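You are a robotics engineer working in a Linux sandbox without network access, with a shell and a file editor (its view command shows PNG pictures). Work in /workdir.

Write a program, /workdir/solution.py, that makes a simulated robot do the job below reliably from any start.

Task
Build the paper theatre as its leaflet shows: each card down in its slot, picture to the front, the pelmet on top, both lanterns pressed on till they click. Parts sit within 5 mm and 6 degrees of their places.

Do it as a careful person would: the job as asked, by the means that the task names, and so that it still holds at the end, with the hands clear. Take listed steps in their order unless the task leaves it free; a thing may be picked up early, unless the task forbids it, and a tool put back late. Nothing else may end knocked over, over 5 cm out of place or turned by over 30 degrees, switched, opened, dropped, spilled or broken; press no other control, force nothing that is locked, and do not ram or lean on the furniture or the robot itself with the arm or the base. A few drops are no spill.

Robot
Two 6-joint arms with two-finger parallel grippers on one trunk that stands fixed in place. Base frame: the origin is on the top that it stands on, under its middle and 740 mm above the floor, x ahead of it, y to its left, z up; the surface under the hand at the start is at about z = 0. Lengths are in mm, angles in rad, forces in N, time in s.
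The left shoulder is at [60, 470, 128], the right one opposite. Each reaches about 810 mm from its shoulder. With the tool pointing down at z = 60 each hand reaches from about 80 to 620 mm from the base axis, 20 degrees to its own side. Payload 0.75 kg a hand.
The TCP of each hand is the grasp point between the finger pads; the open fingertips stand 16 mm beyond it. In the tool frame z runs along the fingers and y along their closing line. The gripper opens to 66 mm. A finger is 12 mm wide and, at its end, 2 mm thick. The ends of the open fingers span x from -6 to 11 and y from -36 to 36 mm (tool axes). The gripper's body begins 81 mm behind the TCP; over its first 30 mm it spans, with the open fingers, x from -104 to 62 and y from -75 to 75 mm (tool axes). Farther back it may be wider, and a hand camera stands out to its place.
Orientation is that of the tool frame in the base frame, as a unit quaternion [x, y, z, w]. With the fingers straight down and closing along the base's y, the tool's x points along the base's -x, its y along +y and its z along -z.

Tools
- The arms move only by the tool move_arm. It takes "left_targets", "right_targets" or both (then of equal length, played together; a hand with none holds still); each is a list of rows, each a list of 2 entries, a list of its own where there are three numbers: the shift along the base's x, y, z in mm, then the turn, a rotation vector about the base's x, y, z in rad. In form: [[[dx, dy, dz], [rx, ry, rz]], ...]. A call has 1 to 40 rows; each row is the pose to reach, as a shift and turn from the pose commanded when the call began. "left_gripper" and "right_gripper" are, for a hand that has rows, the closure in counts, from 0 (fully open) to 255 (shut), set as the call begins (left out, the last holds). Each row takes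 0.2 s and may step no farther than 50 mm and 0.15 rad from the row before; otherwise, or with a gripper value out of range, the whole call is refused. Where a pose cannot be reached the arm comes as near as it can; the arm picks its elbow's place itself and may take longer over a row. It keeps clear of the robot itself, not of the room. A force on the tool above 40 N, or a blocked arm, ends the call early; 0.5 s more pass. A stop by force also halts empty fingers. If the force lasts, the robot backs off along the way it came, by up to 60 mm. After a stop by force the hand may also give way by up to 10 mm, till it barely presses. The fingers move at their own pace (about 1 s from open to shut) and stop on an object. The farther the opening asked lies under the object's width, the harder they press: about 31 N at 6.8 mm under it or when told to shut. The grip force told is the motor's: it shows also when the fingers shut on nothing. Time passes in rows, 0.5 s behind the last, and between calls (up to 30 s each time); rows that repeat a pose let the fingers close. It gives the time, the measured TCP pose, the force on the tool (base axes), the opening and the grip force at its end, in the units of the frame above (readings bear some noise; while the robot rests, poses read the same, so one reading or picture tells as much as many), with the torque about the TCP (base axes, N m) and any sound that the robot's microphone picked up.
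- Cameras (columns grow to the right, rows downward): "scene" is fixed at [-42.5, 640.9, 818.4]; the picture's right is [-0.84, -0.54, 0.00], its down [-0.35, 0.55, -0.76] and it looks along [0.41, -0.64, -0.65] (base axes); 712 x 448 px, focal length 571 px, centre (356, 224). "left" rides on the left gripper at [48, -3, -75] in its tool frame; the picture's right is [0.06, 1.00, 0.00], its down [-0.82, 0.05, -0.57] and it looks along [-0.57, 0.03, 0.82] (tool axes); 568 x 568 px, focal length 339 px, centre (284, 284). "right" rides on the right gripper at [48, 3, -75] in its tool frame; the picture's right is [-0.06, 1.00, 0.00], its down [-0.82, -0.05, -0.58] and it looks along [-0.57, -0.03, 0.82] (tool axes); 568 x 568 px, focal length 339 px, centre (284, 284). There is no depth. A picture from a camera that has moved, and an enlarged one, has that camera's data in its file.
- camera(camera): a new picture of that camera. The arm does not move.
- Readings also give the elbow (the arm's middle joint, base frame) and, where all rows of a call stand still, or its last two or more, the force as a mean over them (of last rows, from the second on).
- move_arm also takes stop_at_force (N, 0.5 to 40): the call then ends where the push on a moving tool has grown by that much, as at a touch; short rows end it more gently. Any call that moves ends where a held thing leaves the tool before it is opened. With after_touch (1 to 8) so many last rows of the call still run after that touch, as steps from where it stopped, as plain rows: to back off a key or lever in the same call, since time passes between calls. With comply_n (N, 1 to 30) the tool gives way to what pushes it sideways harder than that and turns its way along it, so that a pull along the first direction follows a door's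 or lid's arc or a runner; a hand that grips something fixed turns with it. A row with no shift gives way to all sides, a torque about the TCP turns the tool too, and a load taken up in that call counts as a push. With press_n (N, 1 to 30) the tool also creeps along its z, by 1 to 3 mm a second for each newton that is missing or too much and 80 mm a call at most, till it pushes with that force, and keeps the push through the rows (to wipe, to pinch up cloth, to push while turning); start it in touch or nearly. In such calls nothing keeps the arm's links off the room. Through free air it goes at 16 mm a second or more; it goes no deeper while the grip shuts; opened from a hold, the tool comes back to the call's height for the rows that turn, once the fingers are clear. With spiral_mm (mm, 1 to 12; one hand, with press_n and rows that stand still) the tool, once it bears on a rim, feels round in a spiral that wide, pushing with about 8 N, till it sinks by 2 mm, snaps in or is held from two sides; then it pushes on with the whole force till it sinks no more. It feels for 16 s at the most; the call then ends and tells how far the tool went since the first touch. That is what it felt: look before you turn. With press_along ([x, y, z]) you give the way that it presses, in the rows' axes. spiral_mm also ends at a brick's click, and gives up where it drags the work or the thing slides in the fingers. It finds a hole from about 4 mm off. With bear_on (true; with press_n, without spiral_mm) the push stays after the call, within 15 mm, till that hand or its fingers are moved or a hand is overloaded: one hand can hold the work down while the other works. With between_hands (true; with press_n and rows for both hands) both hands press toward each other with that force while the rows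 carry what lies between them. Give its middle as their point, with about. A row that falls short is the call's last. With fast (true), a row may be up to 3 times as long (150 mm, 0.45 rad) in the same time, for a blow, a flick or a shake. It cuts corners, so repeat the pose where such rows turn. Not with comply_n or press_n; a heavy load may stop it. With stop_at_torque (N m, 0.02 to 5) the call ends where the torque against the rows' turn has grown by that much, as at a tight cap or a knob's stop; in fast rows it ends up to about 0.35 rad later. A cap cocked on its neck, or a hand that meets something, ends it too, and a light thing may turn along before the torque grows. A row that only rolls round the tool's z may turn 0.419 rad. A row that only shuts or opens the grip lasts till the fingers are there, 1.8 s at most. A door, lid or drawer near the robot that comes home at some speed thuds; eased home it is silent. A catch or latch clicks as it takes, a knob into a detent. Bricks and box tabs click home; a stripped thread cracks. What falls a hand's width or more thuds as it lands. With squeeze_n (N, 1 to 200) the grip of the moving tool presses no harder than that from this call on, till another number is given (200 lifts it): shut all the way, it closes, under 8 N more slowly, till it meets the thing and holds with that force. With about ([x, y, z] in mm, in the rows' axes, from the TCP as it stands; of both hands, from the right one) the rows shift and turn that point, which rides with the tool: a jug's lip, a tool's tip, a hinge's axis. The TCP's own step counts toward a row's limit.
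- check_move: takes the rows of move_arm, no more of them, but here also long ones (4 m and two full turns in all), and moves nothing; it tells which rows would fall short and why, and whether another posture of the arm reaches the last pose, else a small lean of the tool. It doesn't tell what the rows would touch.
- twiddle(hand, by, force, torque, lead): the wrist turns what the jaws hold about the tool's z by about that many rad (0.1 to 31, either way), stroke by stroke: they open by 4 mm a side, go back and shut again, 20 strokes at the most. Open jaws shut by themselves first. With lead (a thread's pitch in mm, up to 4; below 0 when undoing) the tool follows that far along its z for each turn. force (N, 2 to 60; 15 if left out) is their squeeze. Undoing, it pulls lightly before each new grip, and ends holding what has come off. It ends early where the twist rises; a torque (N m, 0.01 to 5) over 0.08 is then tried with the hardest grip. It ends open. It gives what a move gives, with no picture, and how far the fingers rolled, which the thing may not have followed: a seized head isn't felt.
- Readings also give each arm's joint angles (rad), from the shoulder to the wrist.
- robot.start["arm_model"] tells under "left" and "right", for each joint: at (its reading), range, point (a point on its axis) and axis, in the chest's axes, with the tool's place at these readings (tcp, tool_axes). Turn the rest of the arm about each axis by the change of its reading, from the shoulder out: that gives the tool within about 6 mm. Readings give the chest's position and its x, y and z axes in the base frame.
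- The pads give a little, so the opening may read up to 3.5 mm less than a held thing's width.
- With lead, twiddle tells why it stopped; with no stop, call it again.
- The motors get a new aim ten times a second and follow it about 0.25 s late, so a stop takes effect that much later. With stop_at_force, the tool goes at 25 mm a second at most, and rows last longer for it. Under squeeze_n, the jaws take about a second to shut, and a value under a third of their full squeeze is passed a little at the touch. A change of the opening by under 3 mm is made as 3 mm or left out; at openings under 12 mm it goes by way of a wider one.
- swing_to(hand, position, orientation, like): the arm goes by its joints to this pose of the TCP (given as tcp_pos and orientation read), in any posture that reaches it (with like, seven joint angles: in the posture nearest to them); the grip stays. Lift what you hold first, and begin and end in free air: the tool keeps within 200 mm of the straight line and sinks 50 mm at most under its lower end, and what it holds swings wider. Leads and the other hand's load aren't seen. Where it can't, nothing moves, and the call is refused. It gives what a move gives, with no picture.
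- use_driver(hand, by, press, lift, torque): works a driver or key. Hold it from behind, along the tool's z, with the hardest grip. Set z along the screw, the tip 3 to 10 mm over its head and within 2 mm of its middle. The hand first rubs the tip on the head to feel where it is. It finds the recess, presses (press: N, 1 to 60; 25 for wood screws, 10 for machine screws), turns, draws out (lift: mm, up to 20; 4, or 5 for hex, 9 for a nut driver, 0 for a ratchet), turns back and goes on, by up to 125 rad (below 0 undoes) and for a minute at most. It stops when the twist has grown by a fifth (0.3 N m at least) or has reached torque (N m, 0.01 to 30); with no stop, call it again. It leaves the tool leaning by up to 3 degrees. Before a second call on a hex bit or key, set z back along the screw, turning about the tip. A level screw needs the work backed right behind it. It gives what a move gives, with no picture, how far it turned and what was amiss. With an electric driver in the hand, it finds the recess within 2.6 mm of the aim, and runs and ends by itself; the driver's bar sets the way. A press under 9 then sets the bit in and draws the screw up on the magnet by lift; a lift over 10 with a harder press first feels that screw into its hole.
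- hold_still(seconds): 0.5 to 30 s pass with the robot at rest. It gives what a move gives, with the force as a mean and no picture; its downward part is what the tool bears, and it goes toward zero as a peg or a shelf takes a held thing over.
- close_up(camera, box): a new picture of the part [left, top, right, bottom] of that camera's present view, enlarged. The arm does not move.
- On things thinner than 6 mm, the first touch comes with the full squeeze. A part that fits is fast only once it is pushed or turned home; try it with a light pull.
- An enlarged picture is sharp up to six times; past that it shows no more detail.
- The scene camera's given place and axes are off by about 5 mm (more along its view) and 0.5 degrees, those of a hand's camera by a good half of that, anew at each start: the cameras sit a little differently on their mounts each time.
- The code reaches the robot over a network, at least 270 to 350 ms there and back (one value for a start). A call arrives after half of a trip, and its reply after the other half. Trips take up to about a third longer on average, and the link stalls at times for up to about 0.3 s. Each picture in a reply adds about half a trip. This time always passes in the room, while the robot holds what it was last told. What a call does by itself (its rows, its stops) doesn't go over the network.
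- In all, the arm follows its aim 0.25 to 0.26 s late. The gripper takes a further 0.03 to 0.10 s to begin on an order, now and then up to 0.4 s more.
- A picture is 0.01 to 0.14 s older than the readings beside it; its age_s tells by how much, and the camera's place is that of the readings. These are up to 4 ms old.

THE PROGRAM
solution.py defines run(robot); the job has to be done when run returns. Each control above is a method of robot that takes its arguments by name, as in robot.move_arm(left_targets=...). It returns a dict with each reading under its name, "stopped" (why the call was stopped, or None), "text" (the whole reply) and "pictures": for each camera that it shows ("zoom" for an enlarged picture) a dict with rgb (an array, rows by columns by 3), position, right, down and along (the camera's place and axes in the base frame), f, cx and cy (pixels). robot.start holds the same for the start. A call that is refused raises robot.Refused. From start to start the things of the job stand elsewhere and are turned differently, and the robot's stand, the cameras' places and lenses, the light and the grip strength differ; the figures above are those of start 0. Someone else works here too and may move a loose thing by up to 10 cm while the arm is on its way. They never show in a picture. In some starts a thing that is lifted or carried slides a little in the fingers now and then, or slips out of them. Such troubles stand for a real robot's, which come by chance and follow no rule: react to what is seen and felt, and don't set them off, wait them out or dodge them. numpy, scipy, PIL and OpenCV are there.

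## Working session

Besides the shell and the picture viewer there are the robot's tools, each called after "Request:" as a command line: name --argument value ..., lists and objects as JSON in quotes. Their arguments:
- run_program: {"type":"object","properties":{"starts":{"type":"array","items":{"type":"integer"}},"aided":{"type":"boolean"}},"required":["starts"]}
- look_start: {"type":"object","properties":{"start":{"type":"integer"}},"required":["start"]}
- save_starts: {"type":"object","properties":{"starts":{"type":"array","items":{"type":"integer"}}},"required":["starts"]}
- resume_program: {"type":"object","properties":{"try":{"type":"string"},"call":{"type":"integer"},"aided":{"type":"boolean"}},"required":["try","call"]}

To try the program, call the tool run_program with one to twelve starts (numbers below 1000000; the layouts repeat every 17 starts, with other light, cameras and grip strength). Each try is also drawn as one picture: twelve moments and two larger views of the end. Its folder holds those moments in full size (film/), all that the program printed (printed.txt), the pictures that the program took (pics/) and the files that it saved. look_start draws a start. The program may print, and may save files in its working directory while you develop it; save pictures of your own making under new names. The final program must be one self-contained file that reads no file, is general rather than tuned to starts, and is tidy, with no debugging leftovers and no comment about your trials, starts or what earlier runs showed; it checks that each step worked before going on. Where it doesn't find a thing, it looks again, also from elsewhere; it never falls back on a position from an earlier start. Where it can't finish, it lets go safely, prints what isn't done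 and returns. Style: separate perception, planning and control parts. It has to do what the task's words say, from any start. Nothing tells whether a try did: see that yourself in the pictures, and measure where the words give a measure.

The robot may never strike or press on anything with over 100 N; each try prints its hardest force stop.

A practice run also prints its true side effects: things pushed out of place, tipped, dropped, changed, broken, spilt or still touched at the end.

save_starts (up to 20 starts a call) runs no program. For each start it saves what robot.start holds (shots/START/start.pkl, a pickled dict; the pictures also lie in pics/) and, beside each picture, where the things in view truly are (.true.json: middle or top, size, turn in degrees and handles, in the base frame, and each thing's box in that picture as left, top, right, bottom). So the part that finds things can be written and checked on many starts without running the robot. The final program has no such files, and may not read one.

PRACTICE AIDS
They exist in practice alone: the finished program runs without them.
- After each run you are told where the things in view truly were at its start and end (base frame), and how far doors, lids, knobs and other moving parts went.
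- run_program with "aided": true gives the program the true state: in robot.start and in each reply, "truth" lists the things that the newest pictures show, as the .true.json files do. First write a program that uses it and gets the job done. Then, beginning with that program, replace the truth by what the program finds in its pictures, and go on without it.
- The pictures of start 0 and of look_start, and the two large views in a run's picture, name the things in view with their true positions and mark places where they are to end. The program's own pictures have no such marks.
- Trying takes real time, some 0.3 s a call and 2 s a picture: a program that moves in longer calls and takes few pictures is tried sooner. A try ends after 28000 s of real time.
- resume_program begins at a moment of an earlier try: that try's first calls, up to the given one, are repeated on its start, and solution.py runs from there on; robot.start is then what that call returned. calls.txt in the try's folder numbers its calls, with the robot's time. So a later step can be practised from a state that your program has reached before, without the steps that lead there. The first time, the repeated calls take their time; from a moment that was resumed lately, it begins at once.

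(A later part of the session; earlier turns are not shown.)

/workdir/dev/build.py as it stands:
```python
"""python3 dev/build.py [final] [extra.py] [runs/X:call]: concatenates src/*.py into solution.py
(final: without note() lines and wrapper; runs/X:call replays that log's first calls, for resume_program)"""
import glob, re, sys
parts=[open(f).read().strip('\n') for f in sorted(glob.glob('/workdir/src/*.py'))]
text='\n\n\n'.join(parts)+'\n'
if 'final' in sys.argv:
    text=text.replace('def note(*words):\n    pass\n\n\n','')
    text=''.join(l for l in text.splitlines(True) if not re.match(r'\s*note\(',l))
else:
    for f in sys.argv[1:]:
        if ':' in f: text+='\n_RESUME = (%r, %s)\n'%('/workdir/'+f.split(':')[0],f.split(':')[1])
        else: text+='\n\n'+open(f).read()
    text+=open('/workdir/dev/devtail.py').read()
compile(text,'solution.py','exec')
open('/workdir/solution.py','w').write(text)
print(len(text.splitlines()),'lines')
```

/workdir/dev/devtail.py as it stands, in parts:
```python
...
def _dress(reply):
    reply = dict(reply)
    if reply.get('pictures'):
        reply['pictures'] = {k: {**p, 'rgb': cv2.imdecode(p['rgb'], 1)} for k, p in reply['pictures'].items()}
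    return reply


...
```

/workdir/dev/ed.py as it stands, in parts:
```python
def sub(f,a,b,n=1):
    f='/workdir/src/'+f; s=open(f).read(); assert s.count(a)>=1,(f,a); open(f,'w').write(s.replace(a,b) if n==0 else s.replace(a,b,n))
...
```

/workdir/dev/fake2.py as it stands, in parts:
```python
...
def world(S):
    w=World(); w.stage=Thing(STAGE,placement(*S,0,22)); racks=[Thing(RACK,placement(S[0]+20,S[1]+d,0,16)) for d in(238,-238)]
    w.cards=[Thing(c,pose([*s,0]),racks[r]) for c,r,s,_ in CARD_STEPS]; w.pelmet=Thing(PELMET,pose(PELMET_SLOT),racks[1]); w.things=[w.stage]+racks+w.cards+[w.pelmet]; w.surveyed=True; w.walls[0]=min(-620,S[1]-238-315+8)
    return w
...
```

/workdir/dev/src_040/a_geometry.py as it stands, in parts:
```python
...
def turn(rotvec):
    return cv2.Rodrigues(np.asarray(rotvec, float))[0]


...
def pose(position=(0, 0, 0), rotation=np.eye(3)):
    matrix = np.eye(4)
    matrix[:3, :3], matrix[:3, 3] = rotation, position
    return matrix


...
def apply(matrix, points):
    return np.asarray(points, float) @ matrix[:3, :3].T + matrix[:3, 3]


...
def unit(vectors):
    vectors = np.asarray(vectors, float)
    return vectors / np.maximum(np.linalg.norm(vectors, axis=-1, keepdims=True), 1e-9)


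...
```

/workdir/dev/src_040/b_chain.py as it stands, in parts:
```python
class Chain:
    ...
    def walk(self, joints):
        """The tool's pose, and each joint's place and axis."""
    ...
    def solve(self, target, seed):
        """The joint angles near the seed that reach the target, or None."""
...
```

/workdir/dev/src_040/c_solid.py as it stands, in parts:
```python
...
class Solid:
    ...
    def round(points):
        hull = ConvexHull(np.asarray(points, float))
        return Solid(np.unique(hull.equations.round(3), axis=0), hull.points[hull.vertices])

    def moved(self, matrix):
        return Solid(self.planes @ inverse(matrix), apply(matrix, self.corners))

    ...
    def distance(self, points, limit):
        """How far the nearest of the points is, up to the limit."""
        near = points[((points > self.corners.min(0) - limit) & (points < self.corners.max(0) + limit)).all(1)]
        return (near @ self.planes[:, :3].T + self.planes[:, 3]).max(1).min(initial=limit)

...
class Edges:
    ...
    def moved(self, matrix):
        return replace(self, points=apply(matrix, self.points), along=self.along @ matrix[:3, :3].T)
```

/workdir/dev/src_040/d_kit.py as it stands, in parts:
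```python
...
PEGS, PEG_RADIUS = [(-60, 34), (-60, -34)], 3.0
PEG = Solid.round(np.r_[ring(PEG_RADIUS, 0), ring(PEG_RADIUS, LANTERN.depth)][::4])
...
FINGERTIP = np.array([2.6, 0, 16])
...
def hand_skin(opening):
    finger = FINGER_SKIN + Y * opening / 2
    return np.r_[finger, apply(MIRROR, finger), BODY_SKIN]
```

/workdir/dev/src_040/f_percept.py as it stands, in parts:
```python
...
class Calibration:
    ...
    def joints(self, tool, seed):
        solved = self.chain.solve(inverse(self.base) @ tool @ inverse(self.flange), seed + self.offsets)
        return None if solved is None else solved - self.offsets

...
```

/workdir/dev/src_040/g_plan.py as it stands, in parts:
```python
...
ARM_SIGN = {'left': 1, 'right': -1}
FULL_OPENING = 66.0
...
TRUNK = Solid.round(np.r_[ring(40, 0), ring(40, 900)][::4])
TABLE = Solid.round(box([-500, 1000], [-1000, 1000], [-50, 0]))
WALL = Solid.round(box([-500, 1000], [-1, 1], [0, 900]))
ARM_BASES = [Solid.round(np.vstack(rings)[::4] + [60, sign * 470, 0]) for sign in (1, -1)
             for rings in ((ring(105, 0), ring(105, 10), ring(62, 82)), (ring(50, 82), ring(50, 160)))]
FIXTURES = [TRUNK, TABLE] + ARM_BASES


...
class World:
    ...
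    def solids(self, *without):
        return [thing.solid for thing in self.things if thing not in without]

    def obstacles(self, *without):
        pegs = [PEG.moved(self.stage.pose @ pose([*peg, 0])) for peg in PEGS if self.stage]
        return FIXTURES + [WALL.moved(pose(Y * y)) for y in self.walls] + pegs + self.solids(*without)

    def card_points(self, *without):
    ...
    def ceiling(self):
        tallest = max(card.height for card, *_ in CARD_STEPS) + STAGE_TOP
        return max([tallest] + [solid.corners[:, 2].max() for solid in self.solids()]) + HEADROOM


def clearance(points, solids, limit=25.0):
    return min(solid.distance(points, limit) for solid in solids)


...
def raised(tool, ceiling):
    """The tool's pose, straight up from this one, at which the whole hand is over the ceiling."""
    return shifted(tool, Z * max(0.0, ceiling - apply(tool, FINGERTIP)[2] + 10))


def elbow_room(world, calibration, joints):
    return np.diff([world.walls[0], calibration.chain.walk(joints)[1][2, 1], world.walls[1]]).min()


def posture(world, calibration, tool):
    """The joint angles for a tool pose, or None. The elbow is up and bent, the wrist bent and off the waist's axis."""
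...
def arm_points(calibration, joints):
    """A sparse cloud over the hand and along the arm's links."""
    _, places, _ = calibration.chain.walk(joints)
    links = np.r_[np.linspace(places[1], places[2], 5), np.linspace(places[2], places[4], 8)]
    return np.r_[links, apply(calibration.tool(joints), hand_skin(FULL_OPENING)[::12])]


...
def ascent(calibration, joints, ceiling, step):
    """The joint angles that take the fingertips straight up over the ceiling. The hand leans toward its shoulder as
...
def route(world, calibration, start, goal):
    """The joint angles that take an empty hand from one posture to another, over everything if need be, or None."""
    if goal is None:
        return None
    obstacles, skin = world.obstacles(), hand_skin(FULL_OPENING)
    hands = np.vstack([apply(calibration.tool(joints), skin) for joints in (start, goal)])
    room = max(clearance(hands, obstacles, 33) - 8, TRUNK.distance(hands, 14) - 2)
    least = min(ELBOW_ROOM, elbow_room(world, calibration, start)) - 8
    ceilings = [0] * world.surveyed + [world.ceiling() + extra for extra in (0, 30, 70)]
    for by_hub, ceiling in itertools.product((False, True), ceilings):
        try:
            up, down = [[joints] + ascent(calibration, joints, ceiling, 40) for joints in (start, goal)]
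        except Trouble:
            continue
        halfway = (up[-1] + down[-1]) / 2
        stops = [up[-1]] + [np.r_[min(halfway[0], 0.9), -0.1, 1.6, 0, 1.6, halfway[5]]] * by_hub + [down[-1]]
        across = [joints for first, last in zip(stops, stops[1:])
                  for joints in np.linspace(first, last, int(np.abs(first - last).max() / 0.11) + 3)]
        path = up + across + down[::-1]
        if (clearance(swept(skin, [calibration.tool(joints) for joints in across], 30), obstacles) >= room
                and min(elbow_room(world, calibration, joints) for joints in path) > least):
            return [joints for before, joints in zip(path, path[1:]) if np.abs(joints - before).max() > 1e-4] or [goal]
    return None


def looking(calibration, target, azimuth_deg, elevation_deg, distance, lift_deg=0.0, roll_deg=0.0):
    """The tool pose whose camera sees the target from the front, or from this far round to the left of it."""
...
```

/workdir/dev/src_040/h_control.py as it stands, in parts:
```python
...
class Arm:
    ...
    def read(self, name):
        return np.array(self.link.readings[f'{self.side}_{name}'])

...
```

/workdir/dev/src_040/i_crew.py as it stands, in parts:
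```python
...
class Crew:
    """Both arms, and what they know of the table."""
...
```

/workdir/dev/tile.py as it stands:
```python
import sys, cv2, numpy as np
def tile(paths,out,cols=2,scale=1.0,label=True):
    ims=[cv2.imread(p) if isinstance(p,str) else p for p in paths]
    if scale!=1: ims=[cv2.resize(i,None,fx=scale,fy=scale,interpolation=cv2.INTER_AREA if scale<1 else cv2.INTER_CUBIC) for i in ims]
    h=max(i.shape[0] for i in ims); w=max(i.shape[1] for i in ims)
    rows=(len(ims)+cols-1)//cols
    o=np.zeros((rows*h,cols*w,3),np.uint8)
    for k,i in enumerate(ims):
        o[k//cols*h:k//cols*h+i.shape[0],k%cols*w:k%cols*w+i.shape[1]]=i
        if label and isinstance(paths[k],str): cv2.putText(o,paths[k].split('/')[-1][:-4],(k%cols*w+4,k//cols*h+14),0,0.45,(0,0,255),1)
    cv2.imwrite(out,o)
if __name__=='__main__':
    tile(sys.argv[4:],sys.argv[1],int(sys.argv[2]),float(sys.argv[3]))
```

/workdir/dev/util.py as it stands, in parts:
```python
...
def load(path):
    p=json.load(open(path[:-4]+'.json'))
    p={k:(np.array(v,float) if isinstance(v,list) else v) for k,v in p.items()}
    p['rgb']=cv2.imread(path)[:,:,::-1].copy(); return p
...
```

```bash
cd /workdir && cat > dev/s113.py <<'EOF'
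exec(open('/workdir/dev/lib.py').read())
st=pickle.load(open('shots/113/start.pkl','rb'))
for k in st:
    if k.startswith(('left','right')) : print(k,st[k])
class R: start=st
crew=Crew(R); w=crew.world; arm=crew.arms['left']
print('elbow room',elbow_room(w,arm.calibration,arm.joints),'ceiling',w.ceiling())
hand=apply(arm.tool,hand_skin(FULL_OPENING))
print([round(s.distance(hand,100),1) for s in w.obstacles()])
parked = pose([280, 480, 290], np.c_[-X, Y, -Z]); goal=posture(w,arm.calibration,parked); print(arm.joints,goal)
try: print(len(ascent(arm.calibration,arm.joints,w.ceiling(),40)))
except Trouble as e: print(e)
print(route(w,arm.calibration,arm.joints,goal))
# all start poses so far
P=[]
for d in sorted(glob.glob('runs/03[3-9]_start*')+glob.glob('runs/040_start*')):
    s=pickle.load(open(d+'/log.pkl','rb'))[0]; P.append(np.r_[s['left_tcp_pos'],s['right_tcp_pos'],s['left_joint angles'][3],s['right_joint angles'][3]])
P=np.array(P); print(len(P)); print(np.percentile(P,[0,5,50,95,100],axis=0))
EOF
python3 dev/s113.py
```

```text
left_tcp_pos [290.8, -12.8, 189.0]
left_orientation [0.0, 1.0, 0.026, -0.013]
left_contact_force [-0.1, 0.7, -3.0]
left_moment [0.26, 0.17, -0.01]
left_gripper_width 65.9
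left_gripper_force 0.0
left_joint angles [1.124, 0.937, 0.0, 0.182, 0.002, 2.082, 1.122]
left_elbow [179.1, 220.1, 257.2]
right_tcp_pos [278.6, -382.5, 281.1]
right_orientation [0.001, 1.0, -0.002, -0.003]
right_contact_force [0.7, 0.0, 0.7]
right_moment [0.03, 0.03, -0.04]
right_gripper_width 65.9
right_gripper_force 0.1
right_joint angles [0.38, -0.389, 0.0, 1.784, -0.002, 1.754, 0.382]
right_elbow [6.0, -492.2, 428.1]
elbow room 402.47971509390743 ceiling 164.0
[np.float64(100.0), np.float64(100.0), np.float64(100.0), np.float64(100.0), np.float64(100.0), np.float64(100.0), np.float64(100.0), np.float64(100.0)]
[1.12 0.96 0.14 0.   2.1  1.12] [-0.05 -0.44  1.79  0.    1.79 -0.05]
an arm cannot rise far enough
None
94
[[ 286.     -9.    204.3   265.3  -497.4   216.7     0.27    1.31]
 [ 289.67   -4.63  204.5   276.65 -471.67  239.39    0.37    1.38]
 [ 353.     52.25  214.3   322.05 -376.95  286.15    0.72    1.57]
 [ 396.63  471.    285.56  392.69 -263.29  338.81    1.73    1.81]
 [ 396.9   471.2   296.2   437.7  -212.4   346.      1.73    1.95]]
```

View /workdir/shots/113/pics/000_scene.png

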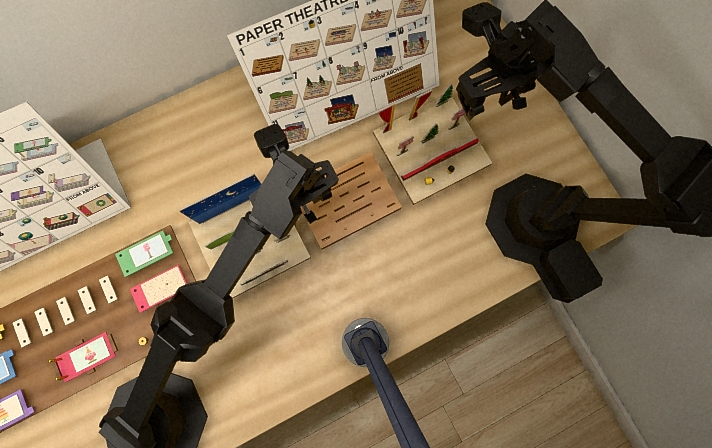

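```bash
cd /workdir && cat src/b_chain.py; cat >> dev/s113.py <<'EOF'
cal=arm.calibration; joints=arm.joints
high = raised(cal.tool(joints), w.ceiling()); tip = apply(high, FINGERTIP); print(high[:3,3]-arm.tool[:3,3], arm.read('joint angles'))
axis = unit(np.cross(tip - cal.chain.points[0], Z))
for lean in np.radians(range(0, 41, 8)):
    tool = pose(tip, turn(axis * lean)) @ pose(-tip) @ high
    print(lean, cal.joints(tool, joints), posture(w,cal,tool))
EOF
python3 dev/s113.py | tail -7
```

```text
class Chain:
    """The kinematics of one arm, as its motors read it."""

    def __init__(self, model, chest):
        moving = [i for i, axis in enumerate(model['axis']) if np.any(axis)]
        self.moving = moving
        self.rest = np.array(model['at'])[moving]
        self.limits = np.array(model['range'])[moving]
        self.points = apply(chest, np.array(model['point'])[moving])
        self.axes = unit(np.array(model['axis'])[moving]) @ chest[:3, :3].T
        self.home = chest @ pose(model['tcp'], Rotation.from_matrix(np.array(model['tool_axes']).T).as_matrix())

    def walk(self, joints):
        """The tool's pose, and each joint's place and axis."""
        carry, points, axes = np.eye(4), [], []
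        for point, axis, angle in zip(self.points, self.axes, joints - self.rest):
            points.append(apply(carry, point))
            axes.append(carry[:3, :3] @ axis)
            rotation = turn(axis * angle)
            carry = carry @ pose(point - rotation @ point, rotation)
        return carry @ self.home, np.array(points), np.array(axes)

    def forward(self, joints):
        return self.walk(joints)[0]

    def jacobian(self, joints):
        tool, points, axes = self.walk(joints)
        return tool, np.c_[np.cross(axes, tool[:3, 3] - points), axes].T

    def solve(self, target, seed):
        """The joint angles near the seed that reach the target, or None."""
        joints, scale = np.array(seed, float), np.r_[1, 1, 1, 200, 200, 200]
        for _ in range(40):
            tool, jacobian = self.jacobian(joints)
            error, jacobian = gap(tool, target) * scale, jacobian * scale[:, None]
            if np.abs(error).max() < 0.01:
                return joints
            step = np.linalg.solve(jacobian.T @ jacobian + np.eye(6), jacobian.T @ error)
            step *= min(1.0, 0.3 / np.abs(step).max())
            joints = np.clip(joints + step, self.limits[:, 0], self.limits[:, 1])
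        return None
[0.   0.   0.91] [1.12 0.94 0.   0.18 0.   2.08 1.12]
0.0 None None
0.13962634015954636 None [1.12 0.61 0.79 0.   1.65 1.12]
0.2792526803190927 None [1.12 0.46 1.06 0.   1.4  1.12]
0.4188790204786391 None [1.12 0.35 1.27 0.   1.17 1.12]
0.5585053606381855 None [1.12 0.25 1.45 0.01 0.94 1.12]
0.6981317007977318 None [1.12 0.18 1.61 0.01 0.71 1.12]
```

```bash
cd /workdir && python3 - <<'EOF'
exec(open('dev/ed.py').read())
sub('b_chain.py',"""        joints, scale = np.array(seed, float), np.r_[1, 1, 1, 200, 200, 200]
""","""        joints, scale = np.array(seed, float), np.r_[1, 1, 1, 200, 200, 200]
        joints[2] = max(joints[2], 0.4)    # a straight elbow would not tell which way to bend
""")
EOF
cat >> dev/s113.py <<'EOF'
print('limits',cal.chain.limits[2], 'reach by elbow',[(e,round(np.linalg.norm(cal.chain.walk(np.r_[1.12,0.9,e,0,2,1.1])[1][4]-cal.chain.walk(np.r_[1.12,0.9,e,0,2,1.1])[1][1]),2)) for e in (0,0.05,0.1,0.15,0.2,0.25,0.3,0.4)])
rng=np.random.default_rng(0); bad=0; n=0
for side in ('left','right'):
  a=crew.arms[side]; goal=posture(w,a.calibration,pose([280,ARM_SIGN[side]*480,290],np.c_[-X,Y,-Z]))
  for _ in range(400):
    e=rng.uniform(0,0.6); sh=rng.uniform(0.5,1.1); waist=rng.uniform(-0.3,1.25)
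    q=np.r_[waist,sh,e,0,np.pi+0.06-sh-e,waist]; t=a.calibration.tool(q)
    if not 150<t[2,3]<350: continue
    n+=1; q2=a.chain.solve(t,q); q2=q if q2 is None else q2
    p=route(w,a.calibration,q2,goal)
    if p is None: bad+=1; print('no way',side,q,t[:3,3])
    else:
        low=min(apply(a.calibration.tool(j),FINGERTIP)[2] for j in p)
        if low<apply(t,FINGERTIP)[2]-3 and low<164: print('dips',q,low,t[:3,3])
print(n,bad)
EOF
python3 dev/s113.py | tail -22 | cut -c1-250
```

```text
no way right [-0.29  0.88  0.27  0.    2.05 -0.29] [ 569.27 -621.47  195.9 ]
no way right [-0.25  0.57  0.29  0.    2.34 -0.25] [ 474.28 -574.91  344.9 ]
no way right [-0.14  0.82  0.34  0.    2.04 -0.14] [ 577.49 -543.79  210.23]
no way right [-0.26  0.84  0.44  0.    1.93 -0.26] [ 579.   -609.02  173.74]
no way right [-0.29  0.73  0.36  0.    2.11 -0.29] [ 538.05 -610.47  251.59]
no way right [-0.13  0.71  0.35  0.    2.14 -0.13] [ 547.43 -533.74  262.25]
no way right [-0.26  0.79  0.2   0.    2.22 -0.26] [ 536.1  -595.35  264.52]
no way right [-0.27  0.84  0.04  0.    2.33 -0.27] [ 522.65 -598.8   278.73]
no way right [-0.17  0.75  0.26  0.    2.2  -0.17] [ 542.57 -551.63  268.34]
no way right [-0.29  0.85  0.05  0.    2.3  -0.29] [ 527.47 -611.33  267.5 ]
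no way right [-0.23  0.61  0.21  0.    2.38 -0.23] [ 477.33 -567.67  344.59]
no way right [-0.24  0.56  0.52  0.    2.12 -0.24] [ 509.25 -579.62  292.55]
no way right [-0.25  0.66  0.28  0.    2.26 -0.25] [ 506.8  -585.05  305.98]
no way right [-0.15  0.66  0.2   0.    2.35 -0.15] [ 499.31 -536.39  327.34]
no way right [-0.14  0.9   0.14  0.    2.17 -0.14] [ 572.85 -540.42  222.4 ]
no way right [-0.24  0.73  0.34  0.    2.13 -0.24] [ 540.97 -587.13  257.39]
no way right [-0.28  1.08  0.01  0.    2.11 -0.28] [ 585.44 -620.59  156.56]
no way right [-0.18  0.97  0.13  0.    2.1  -0.18] [ 586.95 -568.22  186.34]
no way right [-0.21  0.91  0.12  0.    2.18 -0.21] [ 565.26 -580.04  222.99]
no way right [-0.24  0.58  0.49  0.    2.13 -0.24] [ 512.79 -579.24  290.68]
no way right [-0.3   0.89  0.27  0.    2.03 -0.3 ] [ 571.57 -627.91  187.42]
521 59
```

```bash
cd /workdir && python3 dev/s113.py > /tmp/s.txt; grep -n -A8 "^\[0. " /tmp/s.txt | cut -c1-260 | head -12; grep limits /tmp/s.txt; grep -c "no way left" /tmp/s.txt; grep "no way" /tmp/s.txt | sed 's/.*\] \[//; s/\]//' | awk '{y=$2<0?-$2:$2; print y}' | sort -n | head -5; grep dips /tmp/s.txt | head
```

```text
28:[0.   0.   0.91] [1.12 0.94 0.   0.18 0.   2.08 1.12]
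29-0.0 None None
30-0.13962634015954636 [1.12 0.61 0.79 0.   1.65 1.12] [1.12 0.61 0.79 0.   1.65 1.12]
31-0.2792526803190927 [1.12 0.46 1.06 0.   1.4  1.12] [1.12 0.46 1.06 0.   1.4  1.12]
32-0.4188790204786391 [1.12 0.35 1.27 0.   1.17 1.12] [1.12 0.35 1.27 0.   1.17 1.12]
33-0.5585053606381855 [1.12 0.25 1.45 0.01 0.94 1.12] [1.12 0.25 1.45 0.01 0.94 1.12]
34-0.6981317007977318 [1.12 0.18 1.61 0.01 0.71 1.12] [1.12 0.18 1.61 0.01 0.71 1.12]
35-limits [0.03 3.11] reach by elbow [(0, np.float64(603.0)), (0.05, np.float64(604.29)), (0.1, np.float64(605.2)), (0.15, np.float64(605.74)), (0.2, np.float64(605.9)), (0.25, np.float64(605.68)), (0.3, np.float64(605.08)), (0.4, np.float64(602.74))]
36-no way left [-0.24  0.66  0.38  0.    2.16 -0.24] [525.28 582.18 279.58]
limits [0.03 3.11] reach by elbow [(0, np.float64(603.0)), (0.05, np.float64(604.29)), (0.1, np.float64(605.2)), (0.15, np.float64(605.74)), (0.2, np.float64(605.9)), (0.25, np.float64(605.68)), (0.3, np.float64(605.08)), (0.4, np.float64(602.74))]
26
533.74
535.9
536.39
536.75
538.81
```

```bash
cd /workdir && python3 - <<'EOF'
exec(open('dev/ed.py').read())
sub('g_plan.py',"""    def obstacles(self, *without):
        pegs = [PEG.moved(self.stage.pose @ pose([*peg, 0])) for peg in PEGS if self.stage]
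        return FIXTURES + [WALL.moved(pose(Y * y)) for y in self.walls] + pegs + self.solids(*without)
""","""    def uprights(self):
        \"\"\"What no hand can pass over.\"\"\"
        return [TRUNK] + [WALL.moved(pose(Y * y)) for y in self.walls]

    def obstacles(self, *without):
        pegs = [PEG.moved(self.stage.pose @ pose([*peg, 0])) for peg in PEGS if self.stage]
        return self.uprights() + [TABLE] + ARM_BASES + pegs + self.solids(*without)
""")
sub('g_plan.py',"FIXTURES = [TRUNK, TABLE] + ARM_BASES\n","")
sub('g_plan.py',"TRUNK.distance(hands, 14) - 2)","clearance(hands, world.uprights(), 14) - 2)")
EOF
grep -n FIXTURES src/*.py; python3 dev/s113.py > /tmp/s.txt; tail -8 /tmp/s.txt | cut -c1-200; grep -n "def distance" -A14 src/c_solid.py; df -h /workdir | tail -1
```

```text
0.6981317007977318 [1.12 0.18 1.61 0.01 0.71 1.12] [1.12 0.18 1.61 0.01 0.71 1.12]
limits [0.03 3.11] reach by elbow [(0, np.float64(603.0)), (0.05, np.float64(604.29)), (0.1, np.float64(605.2)), (0.15, np.float64(605.74)), (0.2, np.float64(605.9)), (0.25, np.float64(605.68)), (0.3,
no way left [-0.18  0.72  0.01  0.    2.48 -0.18] [482.49 546.09 339.78]
no way left [-0.17  0.62  0.45  0.    2.13 -0.17] [526.83 549.48 282.97]
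no way right [-0.16  0.6   0.58  0.    2.03 -0.16] [ 536.45 -548.37  259.13]
no way right [-0.19  0.66  0.24  0.    2.3  -0.19] [ 506.09 -553.81  315.81]
no way right [-0.17  0.75  0.26  0.    2.2  -0.17] [ 542.57 -551.63  268.34]
521 5
22:    def distance(self, points, limit):
23-        """How far the nearest of the points is, up to the limit."""
24-        near = points[((points > self.corners.min(0) - limit) & (points < self.corners.max(0) + limit)).all(1)]
25-        return (near @ self.planes[:, :3].T + self.planes[:, 3]).max(1).min(initial=limit)
26-
27-    def hides(self, eye, points, margin):
28-        """Whether the body, grown by the margin, stands between the eye and each point."""
29-        room = margin - self.planes[:, :3] @ eye - self.planes[:, 3]
30-        rate = (points - eye) @ self.planes[:, :3].T
31-        crossing = room / np.where(np.abs(rate) < 1e-9, 1e-9, rate)
32-        enters = np.where(rate < 0, crossing, 0).max(1)
33-        leaves = np.where(rate >= 0, crossing, 1).min(1)
34-        return np.maximum(enters, 0) < np.minimum(leaves, 1)
35-
36-
/dev/vda        252G   20G   62G  24% /
```

Request:
save_starts --starts '[1000,1001,1002,1003,1004,1005,1006,1007,1008,1009,1010,1011,1012,1013,1014,1015,1016,1017,1018,1019]'

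```text
shots/1000: start.pkl, pics/000_scene.true.json, pics/000_right.true.json, pics/000_left.true.json
shots/1001: start.pkl, pics/000_scene.true.json, pics/000_right.true.json, pics/000_left.true.json
shots/1002: start.pkl, pics/000_scene.true.json, pics/000_right.true.json, pics/000_left.true.json
shots/1003: start.pkl, pics/000_scene.true.json, pics/000_right.true.json, pics/000_left.true.json
shots/1004: start.pkl, pics/000_scene.true.json, pics/000_right.true.json, pics/000_left.true.json
shots/1005: start.pkl, pics/000_scene.true.json, pics/000_right.true.json, pics/000_left.true.json
shots/1006: start.pkl, pics/000_scene.true.json, pics/000_right.true.json, pics/000_left.true.json
shots/1007: start.pkl, pics/000_scene.true.json, pics/000_right.true.json, pics/000_left.true.json
shots/1008: start.pkl, pics/000_scene.true.json, pics/000_right.true.json, pics/000_left.true.json
shots/1009: start.pkl, pics/000_scene.true.json, pics/000_right.true.json, pics/000_left.true.json
shots/1010: start.pkl, pics/000_scene.true.json, pics/000_right.true.json, pics/000_left.true.json
shots/1011: start.pkl, pics/000_scene.true.json, pics/000_right.true.json, pics/000_left.true.json
shots/1012: start.pkl, pics/000_scene.true.json, pics/000_right.true.json, pics/000_left.true.json
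shots/1013: start.pkl, pics/000_scene.true.json, pics/000_right.true.json, pics/000_left.true.json
shots/1014: start.pkl, pics/000_scene.true.json, pics/000_right.true.json, pics/000_left.true.json
shots/1015: start.pkl, pics/000_scene.true.json, pics/000_right.true.json, pics/000_left.true.json
shots/1016: start.pkl, pics/000_scene.true.json, pics/000_right.true.json, pics/000_left.true.json
shots/1017: start.pkl, pics/000_scene.true.json, pics/000_right.true.json, pics/000_left.true.json
shots/1018: start.pkl, pics/000_scene.true.json, pics/000_right.true.json, pics/000_left.true.json
shots/1019: start.pkl, pics/000_scene.true.json, pics/000_right.true.json, pics/000_left.true.json
```

Request:
save_starts --starts '[1020,1021,1022,1023,1024,1025,1026,1027,1028,1029,1030,1031,1032,1033,1034,1035,1036,1037,1038,1039]'

```text
shots/1020: start.pkl, pics/000_scene.true.json, pics/000_right.true.json, pics/000_left.true.json
shots/1021: start.pkl, pics/000_scene.true.json, pics/000_right.true.json, pics/000_left.true.json
shots/1022: start.pkl, pics/000_scene.true.json, pics/000_right.true.json, pics/000_left.true.json
shots/1023: start.pkl, pics/000_scene.true.json, pics/000_right.true.json, pics/000_left.true.json
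shots/1024: start.pkl, pics/000_scene.true.json, pics/000_right.true.json, pics/000_left.true.json
shots/1025: start.pkl, pics/000_scene.true.json, pics/000_right.true.json, pics/000_left.true.json
shots/1026: start.pkl, pics/000_scene.true.json, pics/000_right.true.json, pics/000_left.true.json
shots/1027: start.pkl, pics/000_scene.true.json, pics/000_right.true.json, pics/000_left.true.json
shots/1028: start.pkl, pics/000_scene.true.json, pics/000_right.true.json, pics/000_left.true.json
shots/1029: start.pkl, pics/000_scene.true.json, pics/000_right.true.json, pics/000_left.true.json
shots/1030: start.pkl, pics/000_scene.true.json, pics/000_right.true.json, pics/000_left.true.json
shots/1031: start.pkl, pics/000_scene.true.json, pics/000_right.true.json, pics/000_left.true.json
shots/1032: start.pkl, pics/000_scene.true.json, pics/000_right.true.json, pics/000_left.true.json
shots/1033: start.pkl, pics/000_scene.true.json, pics/000_right.true.json, pics/000_left.true.json
shots/1034: start.pkl, pics/000_scene.true.json, pics/000_right.true.json, pics/000_left.true.json
shots/1035: start.pkl, pics/000_scene.true.json, pics/000_right.true.json, pics/000_left.true.json
shots/1036: start.pkl, pics/000_scene.true.json, pics/000_right.true.json, pics/000_left.true.json
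shots/1037: start.pkl, pics/000_scene.true.json, pics/000_right.true.json, pics/000_left.true.json
shots/1038: start.pkl, pics/000_scene.true.json, pics/000_right.true.json, pics/000_left.true.json
shots/1039: start.pkl, pics/000_scene.true.json, pics/000_right.true.json, pics/000_left.true.json
```

Request:
save_starts --starts '[1040,1041,1042,1043,1044,1045,1046,1047,1048,1049,1050,1051,1052,1053,1054,1055,1056,1057,1058,1059]'

```text
shots/1040: start.pkl, pics/000_scene.true.json, pics/000_right.true.json, pics/000_left.true.json
shots/1041: start.pkl, pics/000_scene.true.json, pics/000_right.true.json, pics/000_left.true.json
shots/1042: start.pkl, pics/000_scene.true.json, pics/000_right.true.json, pics/000_left.true.json
shots/1043: start.pkl, pics/000_scene.true.json, pics/000_right.true.json, pics/000_left.true.json
shots/1044: start.pkl, pics/000_scene.true.json, pics/000_right.true.json, pics/000_left.true.json
shots/1045: start.pkl, pics/000_scene.true.json, pics/000_right.true.json, pics/000_left.true.json
shots/1046: start.pkl, pics/000_scene.true.json, pics/000_right.true.json, pics/000_left.true.json
shots/1047: start.pkl, pics/000_scene.true.json, pics/000_right.true.json, pics/000_left.true.json
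shots/1048: start.pkl, pics/000_scene.true.json, pics/000_right.true.json, pics/000_left.true.json
shots/1049: start.pkl, pics/000_scene.true.json, pics/000_right.true.json, pics/000_left.true.json
shots/1050: start.pkl, pics/000_scene.true.json, pics/000_right.true.json, pics/000_left.true.json
shots/1051: start.pkl, pics/000_scene.true.json, pics/000_right.true.json, pics/000_left.true.json
shots/1052: start.pkl, pics/000_scene.true.json, pics/000_right.true.json, pics/000_left.true.json
shots/1053: start.pkl, pics/000_scene.true.json, pics/000_right.true.json, pics/000_left.true.json
shots/1054: start.pkl, pics/000_scene.true.json, pics/000_right.true.json, pics/000_left.true.json
shots/1055: start.pkl, pics/000_scene.true.json, pics/000_right.true.json, pics/000_left.true.json
shots/1056: start.pkl, pics/000_scene.true.json, pics/000_right.true.json, pics/000_left.true.json
shots/1057: start.pkl, pics/000_scene.true.json, pics/000_right.true.json, pics/000_left.true.json
shots/1058: start.pkl, pics/000_scene.true.json, pics/000_right.true.json, pics/000_left.true.json
shots/1059: start.pkl, pics/000_scene.true.json, pics/000_right.true.json, pics/000_left.true.json
```

```bash
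cd /workdir && cat > dev/opening.py <<'EOF'
"""Plans the opening moves for every saved or logged start."""
exec(open('/workdir/dev/lib.py').read())
S={int(d.split('/')[1]):(lambda d=d: pickle.load(open(d+'/start.pkl','rb'))) for d in glob.glob('shots/*') if int(d.split('/')[1])>100}
for d in sorted(glob.glob('runs/03[3-9]_start*')+glob.glob('runs/040_start*')): S[int(d.split('start')[1])]=lambda d=d: _dress(pickle.load(open(d+'/log.pkl','rb'))[0])
P=[]
for n in sorted(S):
    st=S[n]()
    class R: start=st
    crew=Crew(R); w=crew.world; L,Rt=crew.arms['left'],crew.arms['right']
    goal=posture(w,L.calibration,pose([280,480,290],np.c_[-X,Y,-Z])); p=route(w,L.calibration,L.joints,goal)
    tool=looking(Rt.calibration,np.array([290,-110,22]),-35,68,430,8); q=route(w,Rt.calibration,Rt.joints,posture(w,Rt.calibration,tool))
    sep=cdist(np.vstack([arm_points(L.calibration,j) for j in p or [L.joints]]),arm_points(Rt.calibration,Rt.joints)).min()
    P.append(np.r_[n,st['left_tcp_pos'],st['right_tcp_pos'],st['left_joint angles'][3],st['right_joint angles'][3],sep,elbow_room(w,Rt.calibration,Rt.joints),clearance(apply(Rt.tool,hand_skin(66)),w.uprights(),99)])
    if p is None or q is None: print('NO WAY',n,p is None,q is None,P[-1])
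P=np.array(P); print(len(P)); print(np.percentile(P[:,1:],[0,2,10,50,90,98,100],axis=0))
for col in (3,7,5,10): print(col,[(int(r[0]),r[col].round(2)) for r in P[np.argsort(P[:,col])[:5]]])
EOF
python3 dev/opening.py | sed 's/np.float64//g'
```

```text
149
[[ 286.    -12.8   189.    265.3  -497.4   216.7     0.18    1.31  153.78  126.16   44.4 ]
 [ 289.5    -8.13  204.3   270.1  -474.98  237.89    0.27    1.35  166.23  127.07   67.12]
 [ 289.9    -3.56  204.6   281.2  -459.3   245.68    0.39    1.4   206.28  137.86   82.69]
 [ 353.2    59.7   214.3   320.9  -372.7   289.1     0.78    1.57  367.8   150.39   99.  ]
 [ 396.42  470.52  273.    375.98 -285.36  332.      1.73    1.77  784.96  168.92   99.  ]
 [ 396.8   471.1   294.26  407.8  -229.4   341.21    1.73    1.88  813.16  181.3    99.  ]
 [ 397.1   471.2   296.2   437.7  -212.4   346.      1.73    1.95  837.98  186.7    99.  ]]
3 [(113, (189.0)), (1042, (204.2)), (105, (204.3)), (13, (204.3)), (1015, (204.3))]
7 [(113, (0.18)), (1044, (0.26)), (47, (0.27)), (72, (0.27)), (1049, (0.28))]
5 [(108, (-497.4)), (111, (-488.4)), (96, (-476.9)), (88, (-474.9)), (6, (-471.8))]
10 [(1006, (126.16)), (71, (126.67)), (1048, (126.82)), (1037, (127.08)), (3, (127.72))]
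```

```bash
cd /workdir && python3 dev/build.py && rm -rf dev/src_042 && cp -r src dev/src_042
```

```text
2383 lines
```

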